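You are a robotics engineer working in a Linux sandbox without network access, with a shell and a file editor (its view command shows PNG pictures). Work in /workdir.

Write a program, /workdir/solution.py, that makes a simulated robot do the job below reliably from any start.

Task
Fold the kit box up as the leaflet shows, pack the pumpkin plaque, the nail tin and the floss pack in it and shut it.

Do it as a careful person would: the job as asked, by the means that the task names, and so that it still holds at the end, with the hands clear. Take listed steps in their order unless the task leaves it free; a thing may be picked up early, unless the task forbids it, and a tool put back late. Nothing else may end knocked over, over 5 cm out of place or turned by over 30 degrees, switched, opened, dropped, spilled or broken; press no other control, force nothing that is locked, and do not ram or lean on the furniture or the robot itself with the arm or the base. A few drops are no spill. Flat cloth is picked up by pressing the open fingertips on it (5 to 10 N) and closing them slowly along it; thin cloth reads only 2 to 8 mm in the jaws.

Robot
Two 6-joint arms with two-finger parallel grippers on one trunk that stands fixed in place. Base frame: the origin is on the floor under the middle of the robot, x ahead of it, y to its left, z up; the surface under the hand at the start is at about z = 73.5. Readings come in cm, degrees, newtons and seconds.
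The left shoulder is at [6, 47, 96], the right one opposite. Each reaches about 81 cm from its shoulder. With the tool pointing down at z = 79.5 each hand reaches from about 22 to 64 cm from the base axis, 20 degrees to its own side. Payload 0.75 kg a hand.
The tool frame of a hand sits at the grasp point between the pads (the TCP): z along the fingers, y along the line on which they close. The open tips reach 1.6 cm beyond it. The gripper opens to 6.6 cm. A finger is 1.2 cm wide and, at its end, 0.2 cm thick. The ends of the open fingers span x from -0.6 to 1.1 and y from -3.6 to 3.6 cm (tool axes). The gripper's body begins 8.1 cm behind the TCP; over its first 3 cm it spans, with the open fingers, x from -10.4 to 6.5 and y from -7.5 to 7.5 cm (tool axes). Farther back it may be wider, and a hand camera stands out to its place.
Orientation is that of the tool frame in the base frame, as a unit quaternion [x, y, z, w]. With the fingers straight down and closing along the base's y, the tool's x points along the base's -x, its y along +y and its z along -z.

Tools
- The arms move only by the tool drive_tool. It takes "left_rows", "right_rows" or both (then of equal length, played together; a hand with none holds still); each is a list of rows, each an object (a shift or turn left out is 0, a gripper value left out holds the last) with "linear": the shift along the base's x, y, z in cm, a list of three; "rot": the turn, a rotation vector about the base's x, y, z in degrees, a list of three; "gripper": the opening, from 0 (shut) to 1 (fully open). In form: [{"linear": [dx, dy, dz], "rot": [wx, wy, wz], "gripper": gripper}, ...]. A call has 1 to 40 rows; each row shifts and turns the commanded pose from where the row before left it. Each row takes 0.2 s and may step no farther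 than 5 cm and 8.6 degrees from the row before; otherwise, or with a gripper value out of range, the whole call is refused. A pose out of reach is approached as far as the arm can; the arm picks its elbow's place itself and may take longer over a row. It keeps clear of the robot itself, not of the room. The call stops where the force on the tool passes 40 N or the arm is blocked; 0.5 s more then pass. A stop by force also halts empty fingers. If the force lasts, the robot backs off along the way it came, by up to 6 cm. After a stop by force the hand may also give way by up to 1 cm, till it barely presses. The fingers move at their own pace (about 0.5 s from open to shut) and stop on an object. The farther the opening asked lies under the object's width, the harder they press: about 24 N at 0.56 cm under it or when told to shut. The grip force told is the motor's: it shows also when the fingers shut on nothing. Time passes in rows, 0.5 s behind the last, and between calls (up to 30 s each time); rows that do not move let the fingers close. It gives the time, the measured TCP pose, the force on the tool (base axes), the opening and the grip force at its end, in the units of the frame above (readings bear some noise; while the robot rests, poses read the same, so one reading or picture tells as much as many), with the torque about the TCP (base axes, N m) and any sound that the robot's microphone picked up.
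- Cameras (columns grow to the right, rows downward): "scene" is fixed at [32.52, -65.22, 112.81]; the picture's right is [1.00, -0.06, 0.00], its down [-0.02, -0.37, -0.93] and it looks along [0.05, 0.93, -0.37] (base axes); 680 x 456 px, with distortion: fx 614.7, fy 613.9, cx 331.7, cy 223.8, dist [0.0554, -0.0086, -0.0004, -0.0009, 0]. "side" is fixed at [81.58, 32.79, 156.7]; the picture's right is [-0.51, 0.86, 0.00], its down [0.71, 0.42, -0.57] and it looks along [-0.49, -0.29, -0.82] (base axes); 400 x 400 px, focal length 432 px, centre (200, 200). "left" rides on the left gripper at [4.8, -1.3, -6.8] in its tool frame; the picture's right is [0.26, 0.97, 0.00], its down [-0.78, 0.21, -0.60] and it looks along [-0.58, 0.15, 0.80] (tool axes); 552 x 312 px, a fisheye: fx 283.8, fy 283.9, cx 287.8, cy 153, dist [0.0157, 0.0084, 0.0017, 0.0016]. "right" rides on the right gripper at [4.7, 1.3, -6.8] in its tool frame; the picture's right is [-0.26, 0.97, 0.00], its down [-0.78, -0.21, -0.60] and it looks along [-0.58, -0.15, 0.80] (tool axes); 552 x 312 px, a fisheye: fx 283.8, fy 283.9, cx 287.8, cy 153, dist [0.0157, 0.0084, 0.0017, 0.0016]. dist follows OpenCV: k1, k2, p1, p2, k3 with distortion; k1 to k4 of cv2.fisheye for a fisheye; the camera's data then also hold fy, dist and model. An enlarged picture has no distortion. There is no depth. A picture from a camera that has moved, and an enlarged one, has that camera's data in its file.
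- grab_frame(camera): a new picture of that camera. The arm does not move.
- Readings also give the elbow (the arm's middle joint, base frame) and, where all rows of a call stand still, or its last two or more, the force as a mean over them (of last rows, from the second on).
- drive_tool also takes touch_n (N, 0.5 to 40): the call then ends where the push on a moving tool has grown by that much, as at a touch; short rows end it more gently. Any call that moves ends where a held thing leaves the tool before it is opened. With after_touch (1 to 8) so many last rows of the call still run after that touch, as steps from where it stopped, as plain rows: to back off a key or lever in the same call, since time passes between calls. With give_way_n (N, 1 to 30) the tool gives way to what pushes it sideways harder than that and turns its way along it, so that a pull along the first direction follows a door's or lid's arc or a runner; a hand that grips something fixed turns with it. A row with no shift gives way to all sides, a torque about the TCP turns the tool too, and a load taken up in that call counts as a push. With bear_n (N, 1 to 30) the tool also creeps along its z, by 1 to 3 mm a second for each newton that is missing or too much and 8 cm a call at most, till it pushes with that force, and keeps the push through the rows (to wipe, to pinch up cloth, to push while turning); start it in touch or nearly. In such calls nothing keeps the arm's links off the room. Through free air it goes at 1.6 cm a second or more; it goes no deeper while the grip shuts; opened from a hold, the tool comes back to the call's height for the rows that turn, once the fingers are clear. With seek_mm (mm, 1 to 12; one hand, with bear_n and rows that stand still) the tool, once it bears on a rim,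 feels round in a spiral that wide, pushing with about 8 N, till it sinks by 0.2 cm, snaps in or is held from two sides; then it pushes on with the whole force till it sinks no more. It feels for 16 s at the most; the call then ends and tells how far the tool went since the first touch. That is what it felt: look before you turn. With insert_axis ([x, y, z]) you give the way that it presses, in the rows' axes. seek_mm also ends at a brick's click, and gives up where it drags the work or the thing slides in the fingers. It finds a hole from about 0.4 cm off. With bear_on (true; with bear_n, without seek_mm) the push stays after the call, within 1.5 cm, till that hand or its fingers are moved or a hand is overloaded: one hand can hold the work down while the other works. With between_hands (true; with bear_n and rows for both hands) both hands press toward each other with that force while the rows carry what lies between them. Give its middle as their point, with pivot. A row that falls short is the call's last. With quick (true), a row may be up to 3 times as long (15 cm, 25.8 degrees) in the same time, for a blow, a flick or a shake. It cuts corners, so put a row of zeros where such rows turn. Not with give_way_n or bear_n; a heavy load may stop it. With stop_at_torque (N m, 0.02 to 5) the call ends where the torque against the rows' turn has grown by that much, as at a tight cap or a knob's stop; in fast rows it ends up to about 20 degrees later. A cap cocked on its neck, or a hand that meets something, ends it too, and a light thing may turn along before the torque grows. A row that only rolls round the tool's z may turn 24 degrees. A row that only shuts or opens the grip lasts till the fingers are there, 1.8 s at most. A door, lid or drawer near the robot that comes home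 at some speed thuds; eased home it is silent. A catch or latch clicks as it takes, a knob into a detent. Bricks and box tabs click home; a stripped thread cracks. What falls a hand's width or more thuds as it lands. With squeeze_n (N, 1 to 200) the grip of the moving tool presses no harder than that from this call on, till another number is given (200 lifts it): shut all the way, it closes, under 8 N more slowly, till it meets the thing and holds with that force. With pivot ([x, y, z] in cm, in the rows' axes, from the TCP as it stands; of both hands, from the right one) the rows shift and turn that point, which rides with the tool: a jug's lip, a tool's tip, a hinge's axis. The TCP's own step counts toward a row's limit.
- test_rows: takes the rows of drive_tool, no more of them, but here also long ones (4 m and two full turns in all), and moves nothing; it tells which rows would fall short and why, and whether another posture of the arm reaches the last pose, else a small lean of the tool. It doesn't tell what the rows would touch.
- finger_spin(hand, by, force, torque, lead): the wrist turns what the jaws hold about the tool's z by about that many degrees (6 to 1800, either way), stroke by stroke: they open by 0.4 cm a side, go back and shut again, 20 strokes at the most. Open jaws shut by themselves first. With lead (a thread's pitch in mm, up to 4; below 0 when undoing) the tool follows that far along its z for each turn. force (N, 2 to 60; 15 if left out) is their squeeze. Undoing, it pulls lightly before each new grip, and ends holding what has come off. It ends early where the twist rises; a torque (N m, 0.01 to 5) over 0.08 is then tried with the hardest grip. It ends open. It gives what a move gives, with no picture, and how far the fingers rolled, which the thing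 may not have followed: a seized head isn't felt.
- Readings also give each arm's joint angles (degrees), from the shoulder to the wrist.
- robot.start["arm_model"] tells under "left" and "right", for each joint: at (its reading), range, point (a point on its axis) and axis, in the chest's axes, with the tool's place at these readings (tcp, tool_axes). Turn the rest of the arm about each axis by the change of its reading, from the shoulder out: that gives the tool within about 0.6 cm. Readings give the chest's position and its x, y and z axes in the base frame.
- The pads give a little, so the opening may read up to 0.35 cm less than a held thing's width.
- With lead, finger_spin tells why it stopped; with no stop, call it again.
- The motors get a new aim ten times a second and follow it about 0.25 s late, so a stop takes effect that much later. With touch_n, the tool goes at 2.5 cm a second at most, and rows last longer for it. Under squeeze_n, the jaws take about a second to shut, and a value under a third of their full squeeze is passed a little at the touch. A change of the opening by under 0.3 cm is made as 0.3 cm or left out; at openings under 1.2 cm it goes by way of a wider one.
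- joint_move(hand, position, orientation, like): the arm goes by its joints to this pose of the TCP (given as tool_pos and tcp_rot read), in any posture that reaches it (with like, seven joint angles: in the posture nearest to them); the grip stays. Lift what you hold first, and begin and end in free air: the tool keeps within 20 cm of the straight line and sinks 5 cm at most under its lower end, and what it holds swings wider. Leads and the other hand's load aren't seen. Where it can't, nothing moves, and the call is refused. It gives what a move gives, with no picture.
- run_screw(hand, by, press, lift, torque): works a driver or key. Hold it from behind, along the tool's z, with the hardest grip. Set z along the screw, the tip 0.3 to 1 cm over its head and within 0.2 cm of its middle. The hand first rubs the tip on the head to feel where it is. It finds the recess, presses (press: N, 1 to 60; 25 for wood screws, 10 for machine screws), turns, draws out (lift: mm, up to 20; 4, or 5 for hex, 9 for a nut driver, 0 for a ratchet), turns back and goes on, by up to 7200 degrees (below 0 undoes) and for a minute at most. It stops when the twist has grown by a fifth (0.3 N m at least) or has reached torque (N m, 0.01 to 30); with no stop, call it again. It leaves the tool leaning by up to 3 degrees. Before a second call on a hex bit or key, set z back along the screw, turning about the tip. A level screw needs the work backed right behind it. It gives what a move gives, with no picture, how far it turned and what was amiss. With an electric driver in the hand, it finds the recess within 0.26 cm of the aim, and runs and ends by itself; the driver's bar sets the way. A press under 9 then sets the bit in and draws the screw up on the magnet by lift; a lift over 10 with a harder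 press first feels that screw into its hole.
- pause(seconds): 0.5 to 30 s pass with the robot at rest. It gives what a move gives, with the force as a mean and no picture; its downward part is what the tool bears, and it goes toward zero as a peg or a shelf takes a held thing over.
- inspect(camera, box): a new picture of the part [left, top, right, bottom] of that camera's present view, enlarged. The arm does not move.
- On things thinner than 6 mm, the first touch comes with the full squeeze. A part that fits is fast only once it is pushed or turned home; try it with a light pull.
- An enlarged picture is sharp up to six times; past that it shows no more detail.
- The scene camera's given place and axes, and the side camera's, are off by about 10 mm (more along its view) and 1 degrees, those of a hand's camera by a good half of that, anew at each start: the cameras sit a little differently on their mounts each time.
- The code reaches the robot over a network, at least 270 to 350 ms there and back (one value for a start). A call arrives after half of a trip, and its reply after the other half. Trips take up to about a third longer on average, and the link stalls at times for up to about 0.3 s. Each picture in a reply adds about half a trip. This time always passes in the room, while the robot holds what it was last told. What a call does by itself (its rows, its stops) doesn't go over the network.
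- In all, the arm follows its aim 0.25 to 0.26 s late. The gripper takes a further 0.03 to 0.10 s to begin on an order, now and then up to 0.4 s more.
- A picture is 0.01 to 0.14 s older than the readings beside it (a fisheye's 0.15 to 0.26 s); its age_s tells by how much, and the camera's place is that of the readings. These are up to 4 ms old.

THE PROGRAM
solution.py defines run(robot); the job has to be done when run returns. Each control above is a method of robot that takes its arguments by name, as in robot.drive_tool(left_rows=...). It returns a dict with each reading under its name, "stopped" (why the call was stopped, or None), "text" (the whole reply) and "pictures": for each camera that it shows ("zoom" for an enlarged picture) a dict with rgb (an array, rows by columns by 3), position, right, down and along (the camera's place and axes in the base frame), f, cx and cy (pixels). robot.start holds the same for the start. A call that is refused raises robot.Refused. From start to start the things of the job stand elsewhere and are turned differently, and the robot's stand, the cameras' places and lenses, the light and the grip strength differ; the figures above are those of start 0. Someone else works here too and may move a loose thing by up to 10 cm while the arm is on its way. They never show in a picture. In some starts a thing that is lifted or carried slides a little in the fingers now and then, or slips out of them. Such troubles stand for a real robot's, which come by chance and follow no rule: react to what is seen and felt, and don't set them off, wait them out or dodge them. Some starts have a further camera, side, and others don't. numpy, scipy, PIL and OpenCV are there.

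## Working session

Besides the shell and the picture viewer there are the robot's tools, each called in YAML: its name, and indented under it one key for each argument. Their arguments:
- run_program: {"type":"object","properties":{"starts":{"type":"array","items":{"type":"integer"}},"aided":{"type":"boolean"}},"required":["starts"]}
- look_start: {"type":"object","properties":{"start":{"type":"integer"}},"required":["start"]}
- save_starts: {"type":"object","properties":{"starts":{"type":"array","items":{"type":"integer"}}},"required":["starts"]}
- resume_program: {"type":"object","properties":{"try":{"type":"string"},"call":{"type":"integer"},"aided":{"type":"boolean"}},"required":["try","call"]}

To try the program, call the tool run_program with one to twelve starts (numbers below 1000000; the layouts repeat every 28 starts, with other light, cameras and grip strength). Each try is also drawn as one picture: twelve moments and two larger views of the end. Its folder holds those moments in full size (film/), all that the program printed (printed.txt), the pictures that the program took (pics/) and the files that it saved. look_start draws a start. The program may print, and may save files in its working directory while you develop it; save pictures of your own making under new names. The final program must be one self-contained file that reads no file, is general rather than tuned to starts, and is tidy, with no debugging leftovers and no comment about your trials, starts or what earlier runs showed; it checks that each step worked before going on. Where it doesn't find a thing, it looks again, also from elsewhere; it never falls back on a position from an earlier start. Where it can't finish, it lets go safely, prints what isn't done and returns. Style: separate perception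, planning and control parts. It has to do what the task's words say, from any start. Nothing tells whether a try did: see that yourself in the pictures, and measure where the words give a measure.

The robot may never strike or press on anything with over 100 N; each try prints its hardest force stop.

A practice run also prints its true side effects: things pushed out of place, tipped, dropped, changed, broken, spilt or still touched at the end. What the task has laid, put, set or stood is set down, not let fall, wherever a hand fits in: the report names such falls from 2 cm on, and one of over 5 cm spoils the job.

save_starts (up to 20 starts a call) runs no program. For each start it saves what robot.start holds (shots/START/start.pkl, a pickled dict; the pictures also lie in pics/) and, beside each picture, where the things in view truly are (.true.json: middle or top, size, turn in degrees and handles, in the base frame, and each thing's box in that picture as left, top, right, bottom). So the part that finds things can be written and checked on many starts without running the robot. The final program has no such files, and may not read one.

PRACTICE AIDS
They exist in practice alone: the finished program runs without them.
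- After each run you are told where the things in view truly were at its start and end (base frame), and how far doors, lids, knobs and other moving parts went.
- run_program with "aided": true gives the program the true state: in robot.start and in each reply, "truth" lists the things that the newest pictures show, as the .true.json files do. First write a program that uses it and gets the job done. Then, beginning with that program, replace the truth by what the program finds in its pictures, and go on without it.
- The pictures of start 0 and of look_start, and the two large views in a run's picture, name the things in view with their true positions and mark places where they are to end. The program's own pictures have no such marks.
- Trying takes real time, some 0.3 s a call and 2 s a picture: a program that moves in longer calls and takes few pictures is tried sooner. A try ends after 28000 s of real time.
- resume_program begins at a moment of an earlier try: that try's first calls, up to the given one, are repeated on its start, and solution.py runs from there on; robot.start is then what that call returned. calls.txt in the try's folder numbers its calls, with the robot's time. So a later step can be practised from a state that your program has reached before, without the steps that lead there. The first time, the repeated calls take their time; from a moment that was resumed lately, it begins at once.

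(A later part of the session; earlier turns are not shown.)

run_program:
  starts: [16]
  aided: true

```text
start 16: the program ran to its end; ended at 189 s after 74 calls; force stops 0; side effects: none; picture: runs/031_start16/film.png
truly, at the start (base frame, cm): kit box middle [35.7, 11.0, 73.6], turned 5.0 degrees; pumpkin plaque middle [47.9, -13.1, 74.3], turned -20.0 degrees; kit box inside top [35.7, 11.2, 73.8], turned 5.0 degrees; nail tin middle [25.0, -16.9, 74.3], turned -88.0 degrees; floss pack middle [33.8, -16.2, 74.3], turned 161.0 degrees; kit box left side middle [25.4, 10.2, 73.6], turned to -0.0 degrees (shut 90.0, open 0.0); kit box front wall middle [36.5, 0.7, 73.6], turned to -0.0 degrees (shut 90.0, open 0.0); kit box back wall middle [34.8, 21.3, 73.6], turned to -0.0 degrees (shut 90.0, open 0.0); string pin middle [30.8, -23.6, 75.9], turned -90.0 degrees; kit box right side middle [46.0, 11.9, 73.6], turned to -0.0 degrees (shut 90.0, open 0.0); string pin middle [26.8, -23.6, 75.9], turned -90.0 degrees; kit box left front ear middle [26.3, -0.1, 73.6], turned to -0.0 degrees (shut 90.0, open 0.0); string pin middle [34.8, -23.6, 75.9], turned -90.0 degrees; kit box wall top middle [36.8, -2.2, 73.6], turned to -0.0 degrees (shut 90.0, open 0.0); kit box left back ear middle [24.6, 20.4, 73.6], turned to 0.0 degrees (shut 90.0, open 0.0); string pin middle [38.8, -23.6, 75.9], turned -90.0 degrees
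truly, at the end (base frame, cm): kit box middle [32.2, 19.3, 73.7], turned 8.0 degrees; pumpkin plaque middle [47.9, -13.1, 74.3], turned -20.0 degrees; kit box inside top [32.2, 19.5, 73.8], turned 8.0 degrees; nail tin middle [25.0, -16.9, 74.3], turned -88.0 degrees; floss pack middle [33.8, -16.2, 74.3], turned 161.0 degrees; kit box left side middle [22.0, 17.9, 73.7], turned to 0.0 degrees (shut 90.0, open 0.0); kit box back wall middle [30.8, 29.6, 73.7], turned to -0.0 degrees (shut 90.0, open 0.0); kit box front wall middle [33.6, 9.1, 73.7], turned to -0.0 degrees (shut 90.0, open 0.0); kit box left back ear middle [20.6, 28.1, 73.7], turned to 0.0 degrees (shut 90.0, open 0.0); string pin middle [34.8, -28.4, 75.9], turned -90.0 degrees; string pin middle [30.8, -28.4, 75.9], turned -90.0 degrees; kit box left front ear middle [23.4, 7.8, 73.7], turned to 0.0 degrees (shut 90.0, open 0.0); kit box right side middle [42.4, 20.7, 73.7], turned to -0.0 degrees (shut 90.0, open 0.0); string pin middle [38.8, -28.4, 75.9], turned -90.0 degrees; kit box wall top middle [34.0, 6.1, 73.7], turned to 0.1 degrees (shut 90.0, open 0.0); string pin middle [26.8, -28.4, 75.9], turned -90.0 degrees
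truly, parts that move: kit box left side turns from 90 (shut) to 0 (open) degrees: -0 at the start, -0 to -0 on the way, 0 at the end; kit box front wall turns from 90 (shut) to 0 (open) degrees: -0 at the start, -0 to -0 on the way, -0 at the end; kit box back wall turns from 90 (shut) to 0 (open) degrees: -0 at the start, -0 to -0 on the way, -0 at the end; kit box right side turns from 90 (shut) to 0 (open) degrees: -0 at the start, -0 to -0 on the way, -0 at the end; kit box left front ear turns from 90 (shut) to 0 (open) degrees: -0 at the start, -0 to -0 on the way, 0 at the end; kit box wall top turns from 90 (shut) to 0 (open) degrees: -0 at the start, -0 to 0.1 on the way, 0.1 at the end; kit box left back ear turns from 90 (shut) to 0 (open) degrees: 0 at the start, 0 to 0 on the way, 0 at the end; kit box right back ear turns from 90 (shut) to 0 (open) degrees: 0 at the start, 0 to 0 on the way, 0 at the end
```

```bash
cd /workdir && tools/lg; tail -3 $(ls -d runs/* | tail -1)/calls.txt
```

```text
== 031_start16
19 calibrated left [-0 0.1 -0.1 -0.9 0.2 -0.1 -0.2 0.3 0.2 0.1 -0.2 0.3 -0.1 0.1 0 ] [3.8 2.2 3.7 3.6 2.5 2 1.7] [35.79 11.32 4.85] [35.7,11.0 5]
32 calibrated right [-0 0.3 -1 1.7 -0.7 -1.3 0.2 0.4 -0.3 0 0.3 0.4 -0.1 -0.1 0.1] [1.3 0.9 1.6 3.3 1.1 6.4] [35.85 11.35 5.16] [35.7,11.0 5]
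33 SAVE cal [35.7,11.0 5]
34 over p [-0.04 -0.03 1.76] e [-0 -0 0.1] [-0 -0.1 -0.1] F [-0 0 1] w 0.59 0.0 [35.7,11.0 5]
40 touch p [-0.03 0.01 0.22] e [-0 0 0.3] [0.1 0.1 -0.2] F [-1 3 8] w 0.58 0.0 [35.7,11.0 5]
41 over p [-4.88 5.01 1.67] e [0.1 0 0 ] [-0.1 0.2 0.2] F [1 -0 2] w 0.59 0.1 [35.7,11.0 5]
46 touch p [-5.03 4.95 0.24] e [-0 -0 0.1] [-0.1 -0.3 -0.2] F [-0 -0 6] w 0.59 0.6 [35.7,11.0 5]
48 press p [-0.11 0.01 0.19] e [-0.1 0 0 ] [0.2 -0.1 -0.3] F [-2 1 20] w 6.59 0.1 [35.6,11.0 5]
49 dragged p [-0.15 -0.43 0.23] e [-0.1 -0.4 0.1] [-0.6 -0.3 0.4] F [3 -6 8] w 6.59 0.2 [33.0,18.8 1]
53 seen [33.24 19.15 0.96] {} 1.0 329 [33.0,18.8 1]
55 press p [-0.04 0.11 0.19] e [-0 0.1 0 ] [0.1 -0.1 -0.2] F [1 -2 20] w 6.59 0.1 [33.0,18.8 1]
56 dragged p [-0.02 0.06 0.23] e [-0 0.1 0.1] [0.1 0 -0.5] F [4 -3 7] w 6.58 0.0 [33.0,18.8 1]
60 seen [33.21 19.15 0.95] {} 0.99 334 [33.0,18.8 1]
62 press p [0.01 -13.12 0.21] e [0 0.2 0.1] [-0.1 -0.1 -0.2] F [1 1 19] w 6.59 0.0 [33.0,18.8 1]
63 dragged p [-0.01 -13.39 0.23] e [-0 -0.1 0.1] [-0.6 -0.2 0.9] F [4 -7 8] w 6.58 0.0 [32.7,19.4 1]
67 seen [32.88 19.73 0.56] {} 1.0 342 [32.7,19.4 1]
69 press p [10.13 7.2 0.16] e [-0.2 0.2 0 ] [0.1 0 0.3] F [-2 2 22] w 4.43 0.8 [32.8,19.4 1]
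70 dragged p [10.29 6.49 0.13] e [-0 -0.5 -0 ] [-0.5 -0.8 -0.9] F [3 -5 6] w 4.38 0.0 [32.2,19.3 7]
74 seen [32.39 19.58 7.68] {} 1.0 334 [32.2,19.3 8]
72 187.2 s drive_tool
73 187.6 s grab_frame
74 188.8 s grab_frame
```

```bash
cd /workdir && ls && ls src tools runs | head -100 && cat src/a_geom.py src/b_model.py
```

```text
notes
pics
runs
shots
solution.py
src
start0
tools
runs:
003_start12
004_start0
005_start0
006_start12
007_start0
008_start0
009_start0
010_start0
011_start12
011_start16
011_start21
012_start0
013_start0
014_start0
015_start0
016_start0
017_start0
018_start0
019_start0
020_start0
021_start0
022_start0
023_start0
024_start0
025_start0
026_start0
027_start0
028_start0
029_start0
030_start0
031_start16

src:
a_geom.py
b_model.py
c_view.py
d_fit.py
e_arm.py
g_ctrl.py
k_job.py

tools:
an1.py
an2.py
cam.py
dev.py
e.py
e0.py
e_old030.py
f1.py
f2.py
f3.py
f4.py
f5.py
f6.py
f7.py
lay.py
lg
lib.py
mk.py
mont.py
x0.py
x1.py
x2.py
from collections import namedtuple

import cv2
import numpy as np
from scipy.ndimage import gaussian_filter1d
from scipy.optimize import least_squares
from scipy.spatial.transform import Rotation

# ---------------------------------------------------------------- geometry
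X, Y, Z = np.eye(3)
TABLE = 73.5


def turn(axis, degrees):
    return cv2.Rodrigues(np.asarray(axis, float) * np.radians(degrees))[0]


def rotvec(matrix):
    return Rotation.from_matrix(matrix).as_rotvec(degrees=True)


def frame(rotation=np.eye(3), origin=(0, 0, 0)):
    pose = np.eye(4)
    pose[:3, :3], pose[:3, 3] = rotation, origin
    return pose


def twist(six):
    """The frame given by a shift (cm) and a rotation vector (degrees)."""
    return frame(turn(six[3:], 1.0), six[:3])


def untwist(pose):
    return np.r_[pose[:3, 3], rotvec(pose[:3, :3])]


def about(point, axis, degrees):
    rotation = turn(axis, degrees)
    return frame(rotation, point - rotation @ point)


def apply(pose, points):
    return np.asarray(points, float) @ pose[:3, :3].T + pose[:3, 3]


def unit(vectors):
    return vectors / (np.linalg.norm(vectors, axis=-1, keepdims=True) + 1e-12)


inv = np.linalg.inv


# ---------------------------------------------------------------- the kit box
# Box frame: origin in the middle of the base, at half the card's thickness; y points to the lid.
HALF_CARD = 0.15


class Panel:
    """A stiff piece of the blank; hinge, outward direction and outline are given for the flat blank."""

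    def __init__(self, parent, hinge, outward, outline):
        self.parent = parent
        self.hinge, self.outward = np.r_[hinge, 0.0], np.r_[outward, 0.0]
        self.axis = np.cross(self.outward, Z)
        corners = np.array(outline, float)
        if cv2.contourArea(corners.astype(np.float32), True) < 0:
            corners = corners[::-1]
        self.corners = corners
        self.depth = np.max((corners - hinge) @ outward)

    def holds(self, xy):
        a, b = self.corners, np.roll(self.corners, -1, 0)
        x, y = xy[:, :1], xy[:, 1:2]
        crossing = a[:, 0] + (y - a[:, 1]) * (b[:, 0] - a[:, 0]) / (b[:, 1] - a[:, 1] + 1e-12)
        return (((a[:, 1] > y) != (b[:, 1] > y)) & (x < crossing)).sum(1) % 2 == 1


def mirrored(half):
    return half + [(-x, y) for x, y in half[::-1]]


def make_panels():
    panels = {
        'base': Panel(None, (0, 0), (1, 0), mirrored([(7.65, -7.65), (7.65, 7.65)])),
        'front': Panel('base', (0, -7.65), (0, -1), mirrored([(7.8, -7.65), (7.8, -12.96)])),
        'top': Panel('front', (0, -12.96), (0, -1), mirrored([(7.35, -12.96), (7.33, -13.64)])),
        'inner': Panel('top', (0, -13.64), (0, -1), mirrored(
            [(7.33, -13.64), (7.08, -18.62), (5.99, -18.62), (5.7, -18.9), (2.7, -18.9), (2.4, -18.62)])),
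        'back': Panel('base', (0, 7.65), (0, 1), mirrored([(7.67, 7.65), (7.67, 12.95)])),
        'lid': Panel('back', (0, 12.95), (0, 1), mirrored([(7.28, 12.95), (7.28, 27.2)])),
        'flap': Panel('lid', (0, 27.2), (0, 1), mirrored([(6.72, 27.2), (5.6, 31.62)])),
    }
    side = [(7.65, -7.35), (12.97, -7.35), (12.97, 7.35), (7.65, 7.35)]
    ear = [(8.0, 7.35), (12.78, 7.35), (12.78, 11.2), (11.8, 13.21), (8.0, 13.21)]
    wing = [(7.28, 13.44), (8.12, 13.62), (8.96, 14.15), (9.93, 15.18), (10.88, 16.62), (11.73, 18.32),
            (11.73, 24.75), (7.28, 26.48)]
    for name, s in (('left', -1), ('right', 1)):
        panels[name + ' side'] = Panel('base', (7.65 * s, 0), (s, 0), np.multiply(side, (s, 1)))
        panels[name + ' wing'] = Panel('lid', (7.14 * s, 21.5), (s, 0), np.multiply(wing, (s, 1)))
        for end, t in (('front', -1), ('back', 1)):
            panels[f'{name} {end} ear'] = Panel(name + ' side', (12.8 * s, 7.35 * t), (0, t), np.multiply(ear, (s, t)))
    return panels


PANELS = make_panels()
SLOTS = [Panel('base', (0, 0), (1, 0), np.multiply([(2.36, -7.23), (6.04, -7.23), (6.04, -6.77), (2.36, -6.77)], (s, 1)))
         for s in (-1, 1)]


def panel_frames(angles):
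    """For each panel, the frame that takes its flat coordinates to the box frame."""
    frames = {}
    for name, panel in PANELS.items():
        frames[name] = np.eye(4) if panel.parent is None else (
            frames[panel.parent] @ about(panel.hinge, panel.axis, angles.get(name, 0.0)))
    return frames


def cut_edges(spacing=0.4):
    """Points along the card's cut edges: panel number, flat position, outward normal."""
    owners, points, normals = [], [], []
    outlines = list(enumerate(p.corners for p in PANELS.values())) + [(0, slot.corners[::-1]) for slot in SLOTS]
    for owner, corners in outlines:
        for a, b in zip(corners, np.roll(corners, -1, 0)):
            count = int(np.linalg.norm(b - a) / spacing)
            xy = a + np.outer((np.arange(count) + 0.5) / max(count, 1), b - a)
            normal = unit(np.array([b[1] - a[1], a[0] - b[0]]))
            beyond = xy + 0.12 * normal
            free = ~np.any([p.holds(beyond) for p in PANELS.values()], 0) | np.any([s.holds(beyond) for s in SLOTS], 0)
            owners += [owner] * free.sum()
            points += [np.r_[p, 0] for p in xy[free]]
            normals += [np.r_[normal, 0]] * free.sum()
    return np.array(owners), np.array(points), np.array(normals)


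EDGE_OWNER, EDGE_POINT, EDGE_NORMAL = cut_edges()
```

```bash
cd /workdir && cat src/c_view.py src/d_fit.py
```

```text
# ---------------------------------------------------------------- perception: pictures
class View:
    """A picture with its lens model; pose takes camera coordinates to the base frame, as the robot tells it."""

    def __init__(self, picture):
        self.rgb = np.asarray(picture['rgb'], np.float32)
        self.pose = frame(np.column_stack([picture[k] for k in ('right', 'down', 'along')]), picture['position'])
        self.focal = np.array([picture['f'], picture.get('fy', picture['f'])])
        self.centre = np.array([picture['cx'], picture['cy']])
        self.fisheye = picture.get('model') == 'fisheye'
        self.dist = np.array(picture.get('dist', np.zeros(5)), float)
        self.size = np.array(self.rgb.shape[1::-1])
        self.hidden = np.zeros(self.rgb.shape[:2], np.uint8)

    def pixels(self, points):
        x, y, z = np.moveaxis(points, -1, 0)
        k = self.dist
        if self.fisheye:
            r = np.hypot(x, y) + 1e-9
            t = np.minimum(np.arctan2(r, z), 1.5)
            scale = t * np.polyval([k[3], k[2], k[1], k[0], 1], t * t) / r
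        else:
            z = np.maximum(z, 1e-3)
            scale = np.polyval([k[4], k[1], k[0], 1], np.minimum((x * x + y * y) / (z * z), 1)) / z
        return np.stack([x * scale, y * scale], -1) * self.focal + self.centre

    def rays(self, pixels):
        flat = (np.asarray(pixels, float) - self.centre) / self.focal
        r = np.linalg.norm(flat, axis=-1, keepdims=True) + 1e-9
        k, t = self.dist, r
        terms = [k[3], k[2], k[1], k[0], 1] if self.fisheye else [k[4], k[1], k[0], 1]
        for _ in range(8):
            t = r / np.polyval(terms, t * t)
        t = t if self.fisheye else np.arctan(t)
        return np.concatenate([flat / r * np.sin(t), np.cos(t)], -1)

    def sees(self, pixels, margin=3):
        inside = np.all((pixels >= margin) & (pixels <= self.size - 1 - margin), -1)
        u, v = np.moveaxis(np.clip(pixels, 0, self.size - 1).round().astype(int), -1, 0)
        return inside & (self.hidden[v, u] == 0)

    def sample(self, pixels):
        if pixels.size == 0:
            return np.zeros(pixels.shape[:-1] + (3,), np.float32)
        return cv2.remap(self.rgb, pixels.astype(np.float32), None, cv2.INTER_LINEAR, borderMode=cv2.BORDER_REPLICATE)

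    def hide(self, points, margin=5):
        """Leave out the part of the picture that the hull of these points (camera coordinates) covers."""
        hull = cv2.convexHull(self.pixels(points).round().astype(np.int32))
        cv2.fillConvexPoly(self.hidden, hull, 1)
        cv2.polylines(self.hidden, [hull], True, 1, 2 * margin)


# ---------------------------------------------------------------- perception: fitting the box to a picture
def card_colour(rgb):
    """About 0 for grey, white and green, 0.1 to 0.25 for the card."""
    return (rgb[..., 0] - rgb[..., 2]) / (rgb.sum(-1) + 40)


def first_hit(eye, points, frames):
    """Where the ray from the eye through each point first meets card (1 at the point), per panel."""
    hits = np.full((len(PANELS), len(points)), np.inf)
    for row, (name, panel) in zip(hits, PANELS.items()):
        back = inv(frames[name])
        start = apply(back, eye)
        way = apply(back, points) - start
        t = (np.sign(start[2]) * HALF_CARD - start[2]) / (way[:, 2] + 1e-9)
        met = (t > 0) & panel.holds(start[:2] + t[:, None] * way[:, :2])
        row[met] = t[met]
    return hits


class Rims:
    """The rims of the card's faces that a camera (pose in the box frame) should see, as points in its picture."""

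    def __init__(self, view, camera, angles, only=None):
        frames, eye = panel_frames(angles), camera[:3, 3]
        keep = np.ones(len(EDGE_OWNER), bool) if only is None else np.isin(EDGE_OWNER, only)
        owner = EDGE_OWNER[keep]
        poses = np.array(list(frames.values()))[owner]
        normal, face = np.einsum('nij,nj->ni', poses[:, :3, :3], EDGE_NORMAL[keep]), poses[:, :3, 2]
        middle = np.einsum('nij,nj->ni', poses[:, :3, :3], EDGE_POINT[keep]) + poses[:, :3, 3]
        sight = unit(eye - middle)
        facing = np.sum(face * sight, 1)
        points = middle + np.sign(facing)[:, None] * HALF_CARD * face
        pixels, along, out = (view.pixels(apply(inv(camera), points + 0.02 * d))
                              for d in (0, np.cross(face, normal), normal))
        across = unit((along - pixels) @ [[0, 1], [-1, 0]])
        across *= np.sign(np.sum((out - pixels) * across, 1))[:, None]
        keep = view.sees(pixels) & (np.abs(facing) > 0.12)
        hits = first_hit(eye, points[keep], frames)
        hits[owner[keep], np.arange(keep.sum())] = np.inf
        keep[keep] = hits.min(0, initial=np.inf) > 0.99
        self.view, self.owner, self.points = view, owner[keep], points[keep]
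        self.pixels, self.across = pixels[keep], across[keep]
        backed = first_hit(eye, (points + 0.15 * normal)[keep], frames).min(0, initial=np.inf) < np.inf
        self.either_way = backed & (np.sum(normal * sight, 1)[keep] < 0.2)

    def measure(self, reach, blur):
        """How far (pixels) from each point the picture has a fitting edge, and its contrast."""
        steps = np.arange(-reach - 4, reach + 4.1, 0.5)
        pixels = self.pixels[:, None] + self.across[:, None] * steps[:, None]
        rgb = gaussian_filter1d(self.view.sample(pixels), 2 * blur, axis=1)
        slope, inner = -np.gradient(rgb, axis=1)[:, 8:-8] * 5 * blur, rgb[:, 4:-12]
        fall = slope[..., 0]
        contrast = np.where(self.either_way[:, None], np.abs(fall), np.maximum(fall, fall - slope[..., 2]))
        contrast = contrast / (inner[..., 0] + 30) * (card_colour(inner) > 0.035) * self.view.sees(pixels[:, 8:-8])
        steps, rows = steps[8:-8], np.arange(len(pixels))
        peak = (contrast >= np.roll(contrast, 1, 1)) & (contrast >= np.roll(contrast, -1, 1))
        merit = peak * np.sqrt(np.maximum(contrast, 0)) * (1 - 0.6 * (steps / (reach + 1)) ** 2)
        best = merit[:, 1:-1].argmax(1) + 1
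        a, b, c = (contrast[rows, best + i] for i in (-1, 0, 1))
        return steps[best] + 0.5 * np.clip(0.5 * (a - c) / (a - 2 * b + c - 1e-9), -1, 1), b * peak[rows, best]


def moved_by(hinge):
    """Numbers of the panels that turn with this hinge."""
    names = [hinge]
    for name, panel in PANELS.items():
        if panel.parent in names:
            names.append(name)
    return [list(PANELS).index(name) for name in names]


def search_angle(view, camera, angles, hinge, low, high):
    """The angle of one hinge at which the picture shows most of its panels' rims."""
    def merit(angle):
        offset, contrast = Rims(view, camera, {**angles, hinge: angle}, moved_by(hinge)).measure(3, 1.0)
        return np.sum(np.minimum(contrast / 0.15, 1) * np.exp(-(offset / 2.5) ** 2) - 0.3)
    return max(np.arange(low, high + 0.1, 2.0), key=merit)


def fit_rims(view, camera, angles, slack, reach):
    """Move the box and its hinges till the rims lie on the picture's edges.

    slack holds the standard deviations: under 'box' those of the box's twist, under 'camera' those of
    the camera's, else of hinge angles. Gives the two twists, the angles, their covariance, the share
    of the rims that was found and their number.
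    """
    hinges = [name for name in slack if name in PANELS]
    prior = 1 / np.r_[slack['box'], slack['camera'], [slack[name] for name in hinges]] ** 2
    x, reaches = np.zeros(len(prior)), [r for r in (40, 30, 20, 14, 9, 6, 4, 3, 2.5) if r <= reach]
    for reach in reaches + [2.5]:
        now = {**angles, **{name: angles.get(name, 0) + d for name, d in zip(hinges, x[12:])}}
        lens = inv(twist(x[:6])) @ camera @ twist(x[6:12])
        rims, frames = Rims(view, lens, now), panel_frames(now)
        offset, contrast = rims.measure(reach, max(0.8, reach / 12))
        local = apply(inv(lens), rims.points)
        pull = np.stack([np.sum((view.pixels(local + 1e-3 * e) - rims.pixels) * rims.across, 1) for e in np.eye(3)], 1) * 1e3
        pull_box = pull @ lens[:3, :3].T
        columns = [pull_box, np.radians(np.cross(rims.points, pull_box)), -pull, -np.radians(np.cross(local, pull))]
        for name in hinges:
            axis, point = frames[name][:3, :3] @ PANELS[name].axis, apply(frames[name], PANELS[name].hinge)
            columns.append(np.radians(np.cross(rims.points - point, pull_box) @ axis * np.isin(rims.owner, moved_by(name)))[:, None])
        jacobian, scale, step = np.hstack(columns), max(0.7, reach / 5), 0 * x
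        for _ in range(6):
            miss = offset - jacobian @ step
            weight = np.clip(contrast / 0.15, 0, 1) * (contrast > 0.04) / (1 + (miss / scale) ** 2) / (2 * scale) ** 2
            information = jacobian.T @ (jacobian * weight[:, None]) + np.diag(prior)
            step = np.linalg.solve(information, jacobian.T @ (weight * offset) - prior * x)
        x = x + step
    found = (np.abs(miss) < 1.5) & (contrast > 0.04)
    now = {**angles, **{name: angles.get(name, 0) + d for name, d in zip(hinges, x[12:])}}
    return Fit(x[:6], x[6:12], now, inv(information), found.sum() / max(len(found), 1), int(found.sum()))


Fit = namedtuple('Fit', 'box camera angles covariance share count')


def on_table(view, camera, xs, ys, height):
    """The picture as it falls on a level plane: colours over the grid xs by ys, and where it is seen."""
    grid = np.stack(np.meshgrid(xs, ys, [height], indexing='ij'), -1)[:, :, 0]
    local = apply(inv(camera), grid)
    pixels = view.pixels(local)
    return view.sample(pixels), view.sees(pixels) & (local[..., 2] > 1)


def find_blank(views):
    """The flat blank's pose, to a centimetre or two, from (view, camera pose) pairs; and the share of it that showed."""
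    xs, ys = np.arange(-15.0, 100), np.arange(-45.0, 85)
    votes = np.zeros((len(xs), len(ys)), np.float32)
    for view, camera in views:
        rgb, seen = on_table(view, camera, xs, ys, TABLE + 2 * HALF_CARD)
        votes += seen * np.where((card_colour(rgb) > 0.06) & (rgb[..., 0] > 1.04 * rgb[..., 1]), 1, -1)
    grid = np.stack(np.meshgrid(*[np.arange(-36.0, 37)] * 2, indexing='ij'), -1).reshape(-1, 2)
    best = (-np.inf, None)
    for yaw in range(-180, 180, 3):
        flat = grid @ turn(Z, yaw)[:2, :2]
        shape = np.any([p.holds(flat) for p in PANELS.values()], 0).reshape(73, 73).astype(np.float32)
        ring = cv2.dilate(shape, np.ones((5, 5))) - shape
        score = cv2.matchTemplate(np.clip(votes, -1, 1), shape - 0.5 * ring, cv2.TM_CCORR) / shape.sum()
        i, j = np.unravel_index(score.argmax(), score.shape)
        if score[i, j] > best[0]:
            best = (score[i, j], lying(xs[i + 36], ys[j + 36], yaw))
    return best[1], best[0]


def lying(x, y, yaw):
    """The frame of the box when it lies on the table there."""
    return frame(turn(Z, yaw), (x, y, TABLE + HALF_CARD))


def place_of(pose):
    return np.array([pose[0, 3], pose[1, 3], np.degrees(np.arctan2(pose[1, 0], pose[0, 0]))])
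```

```bash
cd /workdir && cat src/e_arm.py src/g_ctrl.py src/k_job.py
```

```text
# ---------------------------------------------------------------- the arms' geometry
# An arm is 'left' or 'right'. Its hand's pose is that of the frame between the fingers' ends, with the tool's axes.
SIGN = {'left': -1, 'right': 1}
UPPER_ARM, UPPER_BEND, FOREARM, WRIST_TO_TCP = 30.59, 11.23, 30.0, 20.0
ENDS = frame(origin=(0.36, 0, 1.41))
OPEN, FINGER_HALF_WIDTH = 6.6, 0.48
JOINT_RANGE = np.array([[-175, -104, 2, -175, 0, -175], [175, 70, 178, 175, 126, 175]])


def shoulder(side):
    return np.array([6.0, -47.0 * SIGN[side], 96.0])


def links(side, q):
    """Axes of the six joints, a point on each, and the hand's pose."""
    s, top = SIGN[side], shoulder(side)
    swing = turn(Z, s * q[0])
    forearm = swing @ turn(Y, q[1] + q[2])
    rolled = forearm @ turn(Z, s * q[3])
    hand = rolled @ turn(Y, q[4]) @ turn(Z, s * q[5])
    elbow = top + swing @ turn(Y, q[1] + UPPER_BEND)[:, 2] * UPPER_ARM
    wrist = elbow + forearm[:, 2] * FOREARM
    axes = np.array([s * Z, swing[:, 1], swing[:, 1], s * forearm[:, 2], rolled[:, 1], s * hand[:, 2]])
    return axes, np.array([top, top, elbow, wrist, wrist, wrist]), frame(hand, wrist + hand[:, 2] * WRIST_TO_TCP) @ ENDS


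def joint_angles(side, hand):
    """The joints for a pose of the hand; beyond reach, those of the stretched arm."""
    s = SIGN[side]
    wrist = apply(hand @ inv(ENDS), -WRIST_TO_TCP * Z) - shoulder(side)
    span = np.linalg.norm(wrist)
    rise, drop = (np.degrees(np.arccos(np.clip((a * a + span * span - b * b) / (2 * a * span), -1, 1)))
                  for a, b in ((UPPER_ARM, FOREARM), (FOREARM, UPPER_ARM)))
    swing, slant = np.degrees([np.arctan2(wrist[1], wrist[0]), np.arctan2(np.hypot(*wrist[:2]), wrist[2])])
    rest = (turn(Z, swing) @ turn(Y, slant + drop)).T @ hand[:3, :3]
    roll, bend, spin = np.degrees([np.arctan2(rest[1, 2], rest[0, 2]), np.arccos(np.clip(rest[2, 2], -1, 1)),
                                   np.arctan2(rest[2, 1], -rest[2, 0])])
    return np.array([s * swing, slant - rise - UPPER_BEND, rise + drop + UPPER_BEND, s * roll, bend, s * spin])


def weight_levers(q):
    """How far out the elbow's and the shoulder's load hangs, for 1 at about half a metre."""
    forearm = np.sin(np.radians(q[1] + q[2]))
    return np.array([(UPPER_ARM * np.sin(np.radians(q[1] + UPPER_BEND)) + FOREARM * forearm) / 50, forearm])


def downward(yaw=0.0, lean=0.0, toward=0.0):
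    """The hand's axes: fingers down and closing along y turned by yaw, then leant with the wrist toward that heading."""
    return turn(turn(Z, toward)[:, 1], lean) @ turn(Z, yaw) @ np.diag([-1.0, 1, -1])


def finger_hull(sign, opening):
    depth = np.linspace(0, 8.5, 7)[:, None]
    edges = [((-0.5, 0, 0), (-0.36, 0.06, -1)), ((0.5, 0, 0), (0.25, 0.06, -1)),
             ((-0.5, 0.2, 0), (-0.36, 0.5, -1)), ((0.5, 0.2, 0), (0.25, 0.5, -1))]
    return (np.vstack([start + depth * way for start, way in edges]) + Y * opening / 2) * (1, sign, 1)


def finger_outline():
    """Points on the open fingers' outline near their ends, as the hand's camera sees it, and its direction there."""
    depth, across = np.linspace(0.3, 2.5, 8)[:, None], np.linspace(-0.3, 0.3, 4)[:, None]
    far, near = np.array([-0.35, 0.095, -1]), np.array([0.197, 0.45, -1])
    points = np.vstack([depth * far - 0.485 * X, across * X, depth * near + (0.485, 0.2, 0)]) + 3.26 * Y
    ways = np.vstack([0 * depth - far, 0 * across + X, 0 * depth + near])
    return np.vstack([points, points * (1, -1, 1)]), np.vstack([ways, ways * (-1, 1, -1)])


# ---------------------------------------------------------------- perception: calibrating an arm and its camera
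class Calibration:
    """Errors of the joints' readings (6), the camera's mount (6), the arm's height (1) and its sag (2).

    The anchor ties the arm's frame to that of the other arm.
    """
    SPREAD = np.array([0.01, 1, 1, 2.5, 2, 2] + [0.7] * 3 + [0.6] * 3 + [0.2, 0.4, 0.4])

    def __init__(self, side, lens, errors=np.zeros(15), anchor=np.eye(4)):
        self.side, self.nominal_lens, self.errors, self.anchor = side, lens, errors, anchor
        self.lens, self.stand = lens @ twist(errors[6:12]), anchor @ frame(origin=errors[12] * Z)

    def anchored(self, shift):
        return Calibration(self.side, self.nominal_lens, self.errors, shift @ self.anchor)

    def offsets(self, q):
        return self.errors[:6] + np.r_[0, self.errors[13:] * weight_levers(q), 0, 0, 0]

    def hand(self, q):
        """The hand's true pose at these readings."""
        return self.stand @ links(self.side, q + self.offsets(q))[2]

    def readings(self, hand):
        q = joint_angles(self.side, inv(self.stand) @ hand)
        return q - self.offsets(q)

    def joints_of(self, view):
        return joint_angles(self.side, view.pose @ inv(self.nominal_lens))

    def camera(self, view):
        return self.hand(self.joints_of(view)) @ self.lens

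    def finger_pixels(self, view):
        points, ways = finger_outline()
        pixels, ahead = (view.pixels(apply(inv(self.lens), p)) for p in (points, points + 0.01 * ways))
        return pixels, unit(ahead - pixels) @ [[0, -1], [1, 0]]

    def finger_edges(self, view, reach):
        """Where the picture goes from dark finger to bright ground near each point of the outline."""
        pixels, across = self.finger_pixels(view)
        steps = np.arange(-reach, reach + 0.1, 0.25)
        slope = gaussian_filter1d(view.sample(pixels[:, None] + across[:, None] * steps[:, None]).mean(-1), 3, order=1)
        return pixels + across * steps[slope.argmax(1)][:, None]

    def refined(self, sightings, box, fingers=None):
        """The calibration and the box's pose that explain the sightings (joints, camera in the box frame, covariance).

        fingers is a view of the open fingers against a bright ground. Also gives each sighting's misfit.
        """
        roots = [np.linalg.cholesky(inv(covariance + np.diag([0.06] * 3 + [0.12] * 3) ** 2)).T for *_, covariance in sightings]

        def unpack(x):
            return Calibration(self.side, self.nominal_lens, x[:15], self.anchor), box @ frame(turn(Z, x[17]), (*x[15:17], 0))

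        def misses(x, edges):
            trial, pose = unpack(x)
            parts = [root @ untwist(inv(pose @ camera) @ trial.hand(q) @ trial.lens)
                     for (q, camera, _), root in zip(sightings, roots)]
            if edges is not None:
                pixels, across = trial.finger_pixels(fingers)
                parts.append(np.sum((pixels - edges) * across, 1) / 0.7)
            return np.concatenate(parts + [x / np.r_[self.SPREAD, 5, 5, 10]])

        x = np.r_[self.errors, 0, 0, 0]
        for reach in (None, None, None) if fingers is None else (None, 14, 14, 10, 6, 4, 3):
            edges = reach and unpack(x)[0].finger_edges(fingers, reach)
            miss = misses(x, edges)
            jacobian = np.stack([misses(x + 1e-4 * e, edges) - miss for e in np.eye(18)], 1) * 1e4
            step = 0 * x
            for robust in (np.inf, 8, 4, 3, 2):
                weight = 1 / (1 + ((miss + jacobian @ step) / robust) ** 2)
                weight[-18:] = 1
                step = -np.linalg.solve(jacobian.T @ (jacobian * weight[:, None]), jacobian.T @ (weight * miss))
            x = x + step
        return *unpack(x), np.linalg.norm(misses(x, None)[:-18].reshape(-1, 6), axis=1)


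# ---------------------------------------------------------------- control
class Trouble(Exception):
    """A step did not go as planned; the caller may look again and retry."""


# A way point: the hand's pose, the opening asked (cm), and the force (N) that the hand's point 'at' shall exert.
Step = namedtuple('Step', 'pose opening push at', defaults=(None, np.zeros(3), np.zeros(3)))


class Link:
    """The robot, with its newest readings."""

    def __init__(self, robot):
        self.robot, self.readings = robot, robot.start

    def call(self, tool, **arguments):
        try:
            self.readings = getattr(self.robot, tool)(**arguments)
        except self.robot.Refused as refusal:
            raise Trouble(f'{tool} was refused: {refusal}') from None
        return self.readings

    def picture(self, camera):
        return View(self.robot.grab_frame(camera=camera)['pictures'][camera])


class Arm:
    """Drives one hand to true poses, making up for calibration, sag, friction and the joints' softness."""
    STIFFNESS = np.array([0.75, 5, 4, 1, 2, 0.5])
    FRICTION = np.array([0.02, 0.75, 0.38, 0.1, 0.2, 0.1])

    def __init__(self, link, side):
        self.link, self.side = link, side
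        self.calibration = Calibration(side, inv(self.told_pose()) @ View(link.robot.start['pictures'][side]).pose)
        self.squeeze = 200
        self.restart(self.told_pose())
        self.resync()

    def reading(self, name):
        return np.array(self.link.readings[f'{self.side}_{name}'], float)

    def told_pose(self):
        return frame(Rotation.from_quat(self.reading('tcp_rot')).as_matrix(), self.reading('tool_pos')) @ ENDS

    def pose(self):
        return self.calibration.hand(joint_angles(self.side, self.told_pose()))

    def aim(self):
        return self.calibration.hand(self.q)

    def opening(self):
        return float(self.reading('grip_width'))

    def force(self):
        """The force that the world exerts on the hand."""
        return self.reading('mean force' if f'{self.side}_mean force' in self.link.readings else 'ft_force')

    def torque_about(self, point):
        """The world's torque on the hand (N m) about a point given in the hand's frame."""
        lever = self.told_pose()[:3, :3] @ (-ENDS[:3, 3] - point) / 100
        return self.reading('ft_torque') + np.cross(lever, self.reading('ft_force'))

    def restart(self, sent):
        """Go on from where the hand is, with this as the pose that the motors were last given."""
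        self.sent, self.q = sent, joint_angles(self.side, self.told_pose())
        self.drag, self.strain, self.push = np.zeros(6), np.zeros(6), np.zeros(3)

    def command(self, q):
        sag = np.r_[0, np.array([1.22, 0.42]) * weight_levers(q), 0, 0.08, 0]
        return links(self.side, q - sag + self.FRICTION * self.drag + self.strain)[2]

    def resync(self):
        """In free air: give the motors an absolute pose, so that their aim is known exactly."""
        self.restart(self.sent)
        tcp = self.command(self.q) @ inv(ENDS)
        self.link.call('joint_move', hand=self.side, position=tcp[:3, 3].tolist(),
                       orientation=Rotation.from_matrix(tcp[:3, :3]).as_quat().tolist(),
                       like=self.reading('joint angles').tolist())
        self.sent = tcp @ ENDS

    def trim(self):
        """In free air: take what is left of the tracking error into the next rows."""
        self.sent = self.command(joint_angles(self.side, self.told_pose()))

    def row(self, step):
        q = self.calibration.readings(step.pose)
        axes, points, hand = links(self.side, q)
        strain = np.sum(axes * np.cross(apply(hand, step.at) - points, step.push), 1) / 100 / self.STIFFNESS
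        self.drag = np.clip(self.drag + (q - self.q + 0.3 * (strain - self.strain)) / 0.06, -1, 1)
        self.q, self.strain, self.push = q, strain, np.asarray(step.push, float)
        before, self.sent = self.sent @ inv(ENDS), self.command(q)
        after = self.sent @ inv(ENDS)
        row = {'linear': (after - before)[:3, 3].tolist(), 'rot': rotvec(after[:3, :3] @ before[:3, :3].T).tolist()}
        return row if step.opening is None else {**row, 'gripper': float(np.clip(step.opening / OPEN, 0, 1))}

    def move(self, *steps, speed=2.5, spin=6.0, rest=0, squeeze=None):
        """Go straight through the way points (speed in cm and spin in degrees a row), then rest for so many rows."""
        rows = []
        for step in steps:
            start, push = self.aim(), self.push
            swing = rotvec(step.pose[:3, :3] @ start[:3, :3].T)
            first, last = apply(start, step.at), apply(step.pose, step.at)
            count = int(np.ceil(max(np.linalg.norm(last - first) / speed, np.linalg.norm(swing) / spin,
                                    np.linalg.norm(step.push - push) / 8, 0.5) - 0.01))
            for part in np.arange(1, count + 1) / count:
                axes = turn(swing, part) @ start[:3, :3]
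                pose = frame(axes, first + part * (last - first) - axes @ step.at)
                rows.append(self.row(step._replace(pose=pose, push=push + part * (step.push - push))))
        self.send(rows + [{'linear': [0, 0, 0]}] * rest, squeeze)

    def send(self, rows, squeeze):
        options = {} if squeeze in (None, self.squeeze) else {'squeeze_n': squeeze}
        self.squeeze = squeeze or self.squeeze
        for first in range(0, len(rows), 40):
            reply = self.link.call('drive_tool', **{self.side + '_rows': rows[first:first + 40]}, **options)
            short = [reply[key] for key in reply if 'out of reach' in key]
            if reply['stopped'] or short:
                self.restart(self.told_pose())
                if not reply['stopped']:
                    self.trim()
                raise Trouble(f"the {self.side} hand fell short: {reply['stopped'] or short[0]}")

    def travel(self, pose, opening=None, floor=TABLE + 14):
        """Rise to the floor's height, swing over by the joints, and go straight down to the pose."""
        start = self.aim()
        over = [frame(origin=max(floor - p[2, 3], 0) * Z) @ p for p in (start, pose)]
        first, last = (self.calibration.readings(p) for p in over)
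        way = [self.calibration.hand(first + part * (last - first)) for part in np.linspace(0, 1, 9)[1:-1]]
        way = [frame(origin=max(floor - p[2, 3], 0) * Z) @ p for p in way]
        self.move(Step(over[0]), *[Step(p, opening) for p in way + [over[1], pose]], speed=3.2, spin=6.5, rest=1, squeeze=200)

    def can_reach(self, pose, margin=2.0):
        q = self.calibration.readings(pose)
        return bool(np.all(q > JOINT_RANGE[0] + margin) and np.all(q < JOINT_RANGE[1] - margin) and q[2] > 24)

    def viewpoint(self, target, axes, distance, toward=(0, -0.1, 1)):
        """The hand's pose from which its camera sees the target in that direction, so far away."""
        return frame(axes, target - axes @ apply(self.calibration.lens, distance * unit(np.array(toward, float))))

    def look(self, margin=5):
        """A picture with the fingers masked, and the camera's true pose."""
        view = self.link.picture(self.side)
        for sign in (-1, 1):
            view.hide(apply(inv(self.calibration.lens), finger_hull(sign, self.opening())), margin)
        return view, self.calibration.camera(view)


# ---------------------------------------------------------------- the job
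class Job:
    def __init__(self, robot):
        self.link = Link(robot)
        self.left, self.right = Arm(self.link, 'left'), Arm(self.link, 'right')
        self.box, self.angles = None, {}

    def park(self, arm):
        arm.travel(frame(downward(), (33, 32 * -SIGN[arm.side], TABLE + 26)), OPEN)

    def find_box(self):
        views = []
        for y, lean in ((14, 22), (26, 28), (2, 15)):
            self.left.travel(frame(downward(0, lean, 0), (31, y, TABLE + 26)), OPEN)
            views.append(self.left.look(25))
            self.box, share = find_blank(views)
            if share > 0.55:
                return
        raise Trouble('the blank was not found')

    def calibrate(self, arm, target, attitudes):
        """Find the errors of an arm and its camera from pictures of the flat blank; gives the blank's pose as it sees it."""
        box, sightings, views = self.box, [], []
        for index, attitude in enumerate(attitudes):
            pose = arm.viewpoint(apply(box, target), downward(*attitude), 30 if index == 0 else 24, (0, -0.15, 1))
            while not arm.can_reach(pose):
                pose[:3, 3] += unit(shoulder(arm.side) + 20 * X - pose[:3, 3])
            arm.travel(pose, OPEN, floor=TABLE + 10)
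            view, camera = arm.look(25)
            camera = inv(box) @ camera
            fit = fit_rims(view, camera, self.angles, {'box': [1e-3] * 6, 'camera': [1.5] * 3 + [4] * 3}, 40 if index < 3 else 20)
            views.append(view)
            if fit.share > 0.75 and fit.count > 80:
                sightings.append((arm.calibration.joints_of(view), camera @ twist(fit.camera), fit.covariance[6:12, 6:12]))
                arm.calibration, box, _ = arm.calibration.refined(sightings, box)
        if len(sightings) < 4:
            raise Trouble(f'the {arm.side} camera saw too little of the blank')
        views[0].rgb = np.percentile([view.rgb for view in views], 85, axis=0).astype(np.float32)
        arm.calibration, box, misfit = arm.calibration.refined(sightings, box, views[0])
        note('calibrated', arm.side, arm.calibration.errors.round(1), misfit.round(1), place_of(box))
        return box

    def set_up(self):
        self.park(self.right)
        self.find_box()
        self.box = self.calibrate(self.left, (0, 2, 0), [
            (0, 20, 0), (60, 20, 80), (0, 35, 90), (0, 15, -90), (-90, 30, 0), (-90, 30, 180), (-170, 20, 170)])
        self.park(self.left)
        seen = self.calibrate(self.right, (0, -8, 0), [
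            (0, 25, -90), (50, 5, -120), (90, 25, -120), (140, 15, 180), (90, 10, 0), (-30, 35, -120)])
        self.right.calibration = self.right.calibration.anchored(self.box @ inv(seen))
        self.park(self.right)

    def observe(self, arm, ranges=None, shift=1.0):
        """Update the box's pose from a picture, and the angles of the hinges named, each within its range."""
        view, camera = arm.look()
        ranges = ranges or {}
        slack = {'box': [shift, shift, 1e-3, 1e-3, 1e-3, 4 * shift], 'camera': [0.08] * 3 + [0.15] * 3}
        for hinge, (low, high) in ranges.items():
            self.angles[hinge] = search_angle(view, inv(self.box) @ camera, self.angles, hinge, low, high)
            slack[hinge] = 8
        fit = fit_rims(view, inv(self.box) @ camera, self.angles, slack, 20)
        self.box, self.angles = self.box @ twist(fit.box), fit.angles
        note('seen', place_of(self.box), {k: round(self.angles[k], 1) for k in ranges}, round(fit.share, 2), fit.count)
        return fit
```

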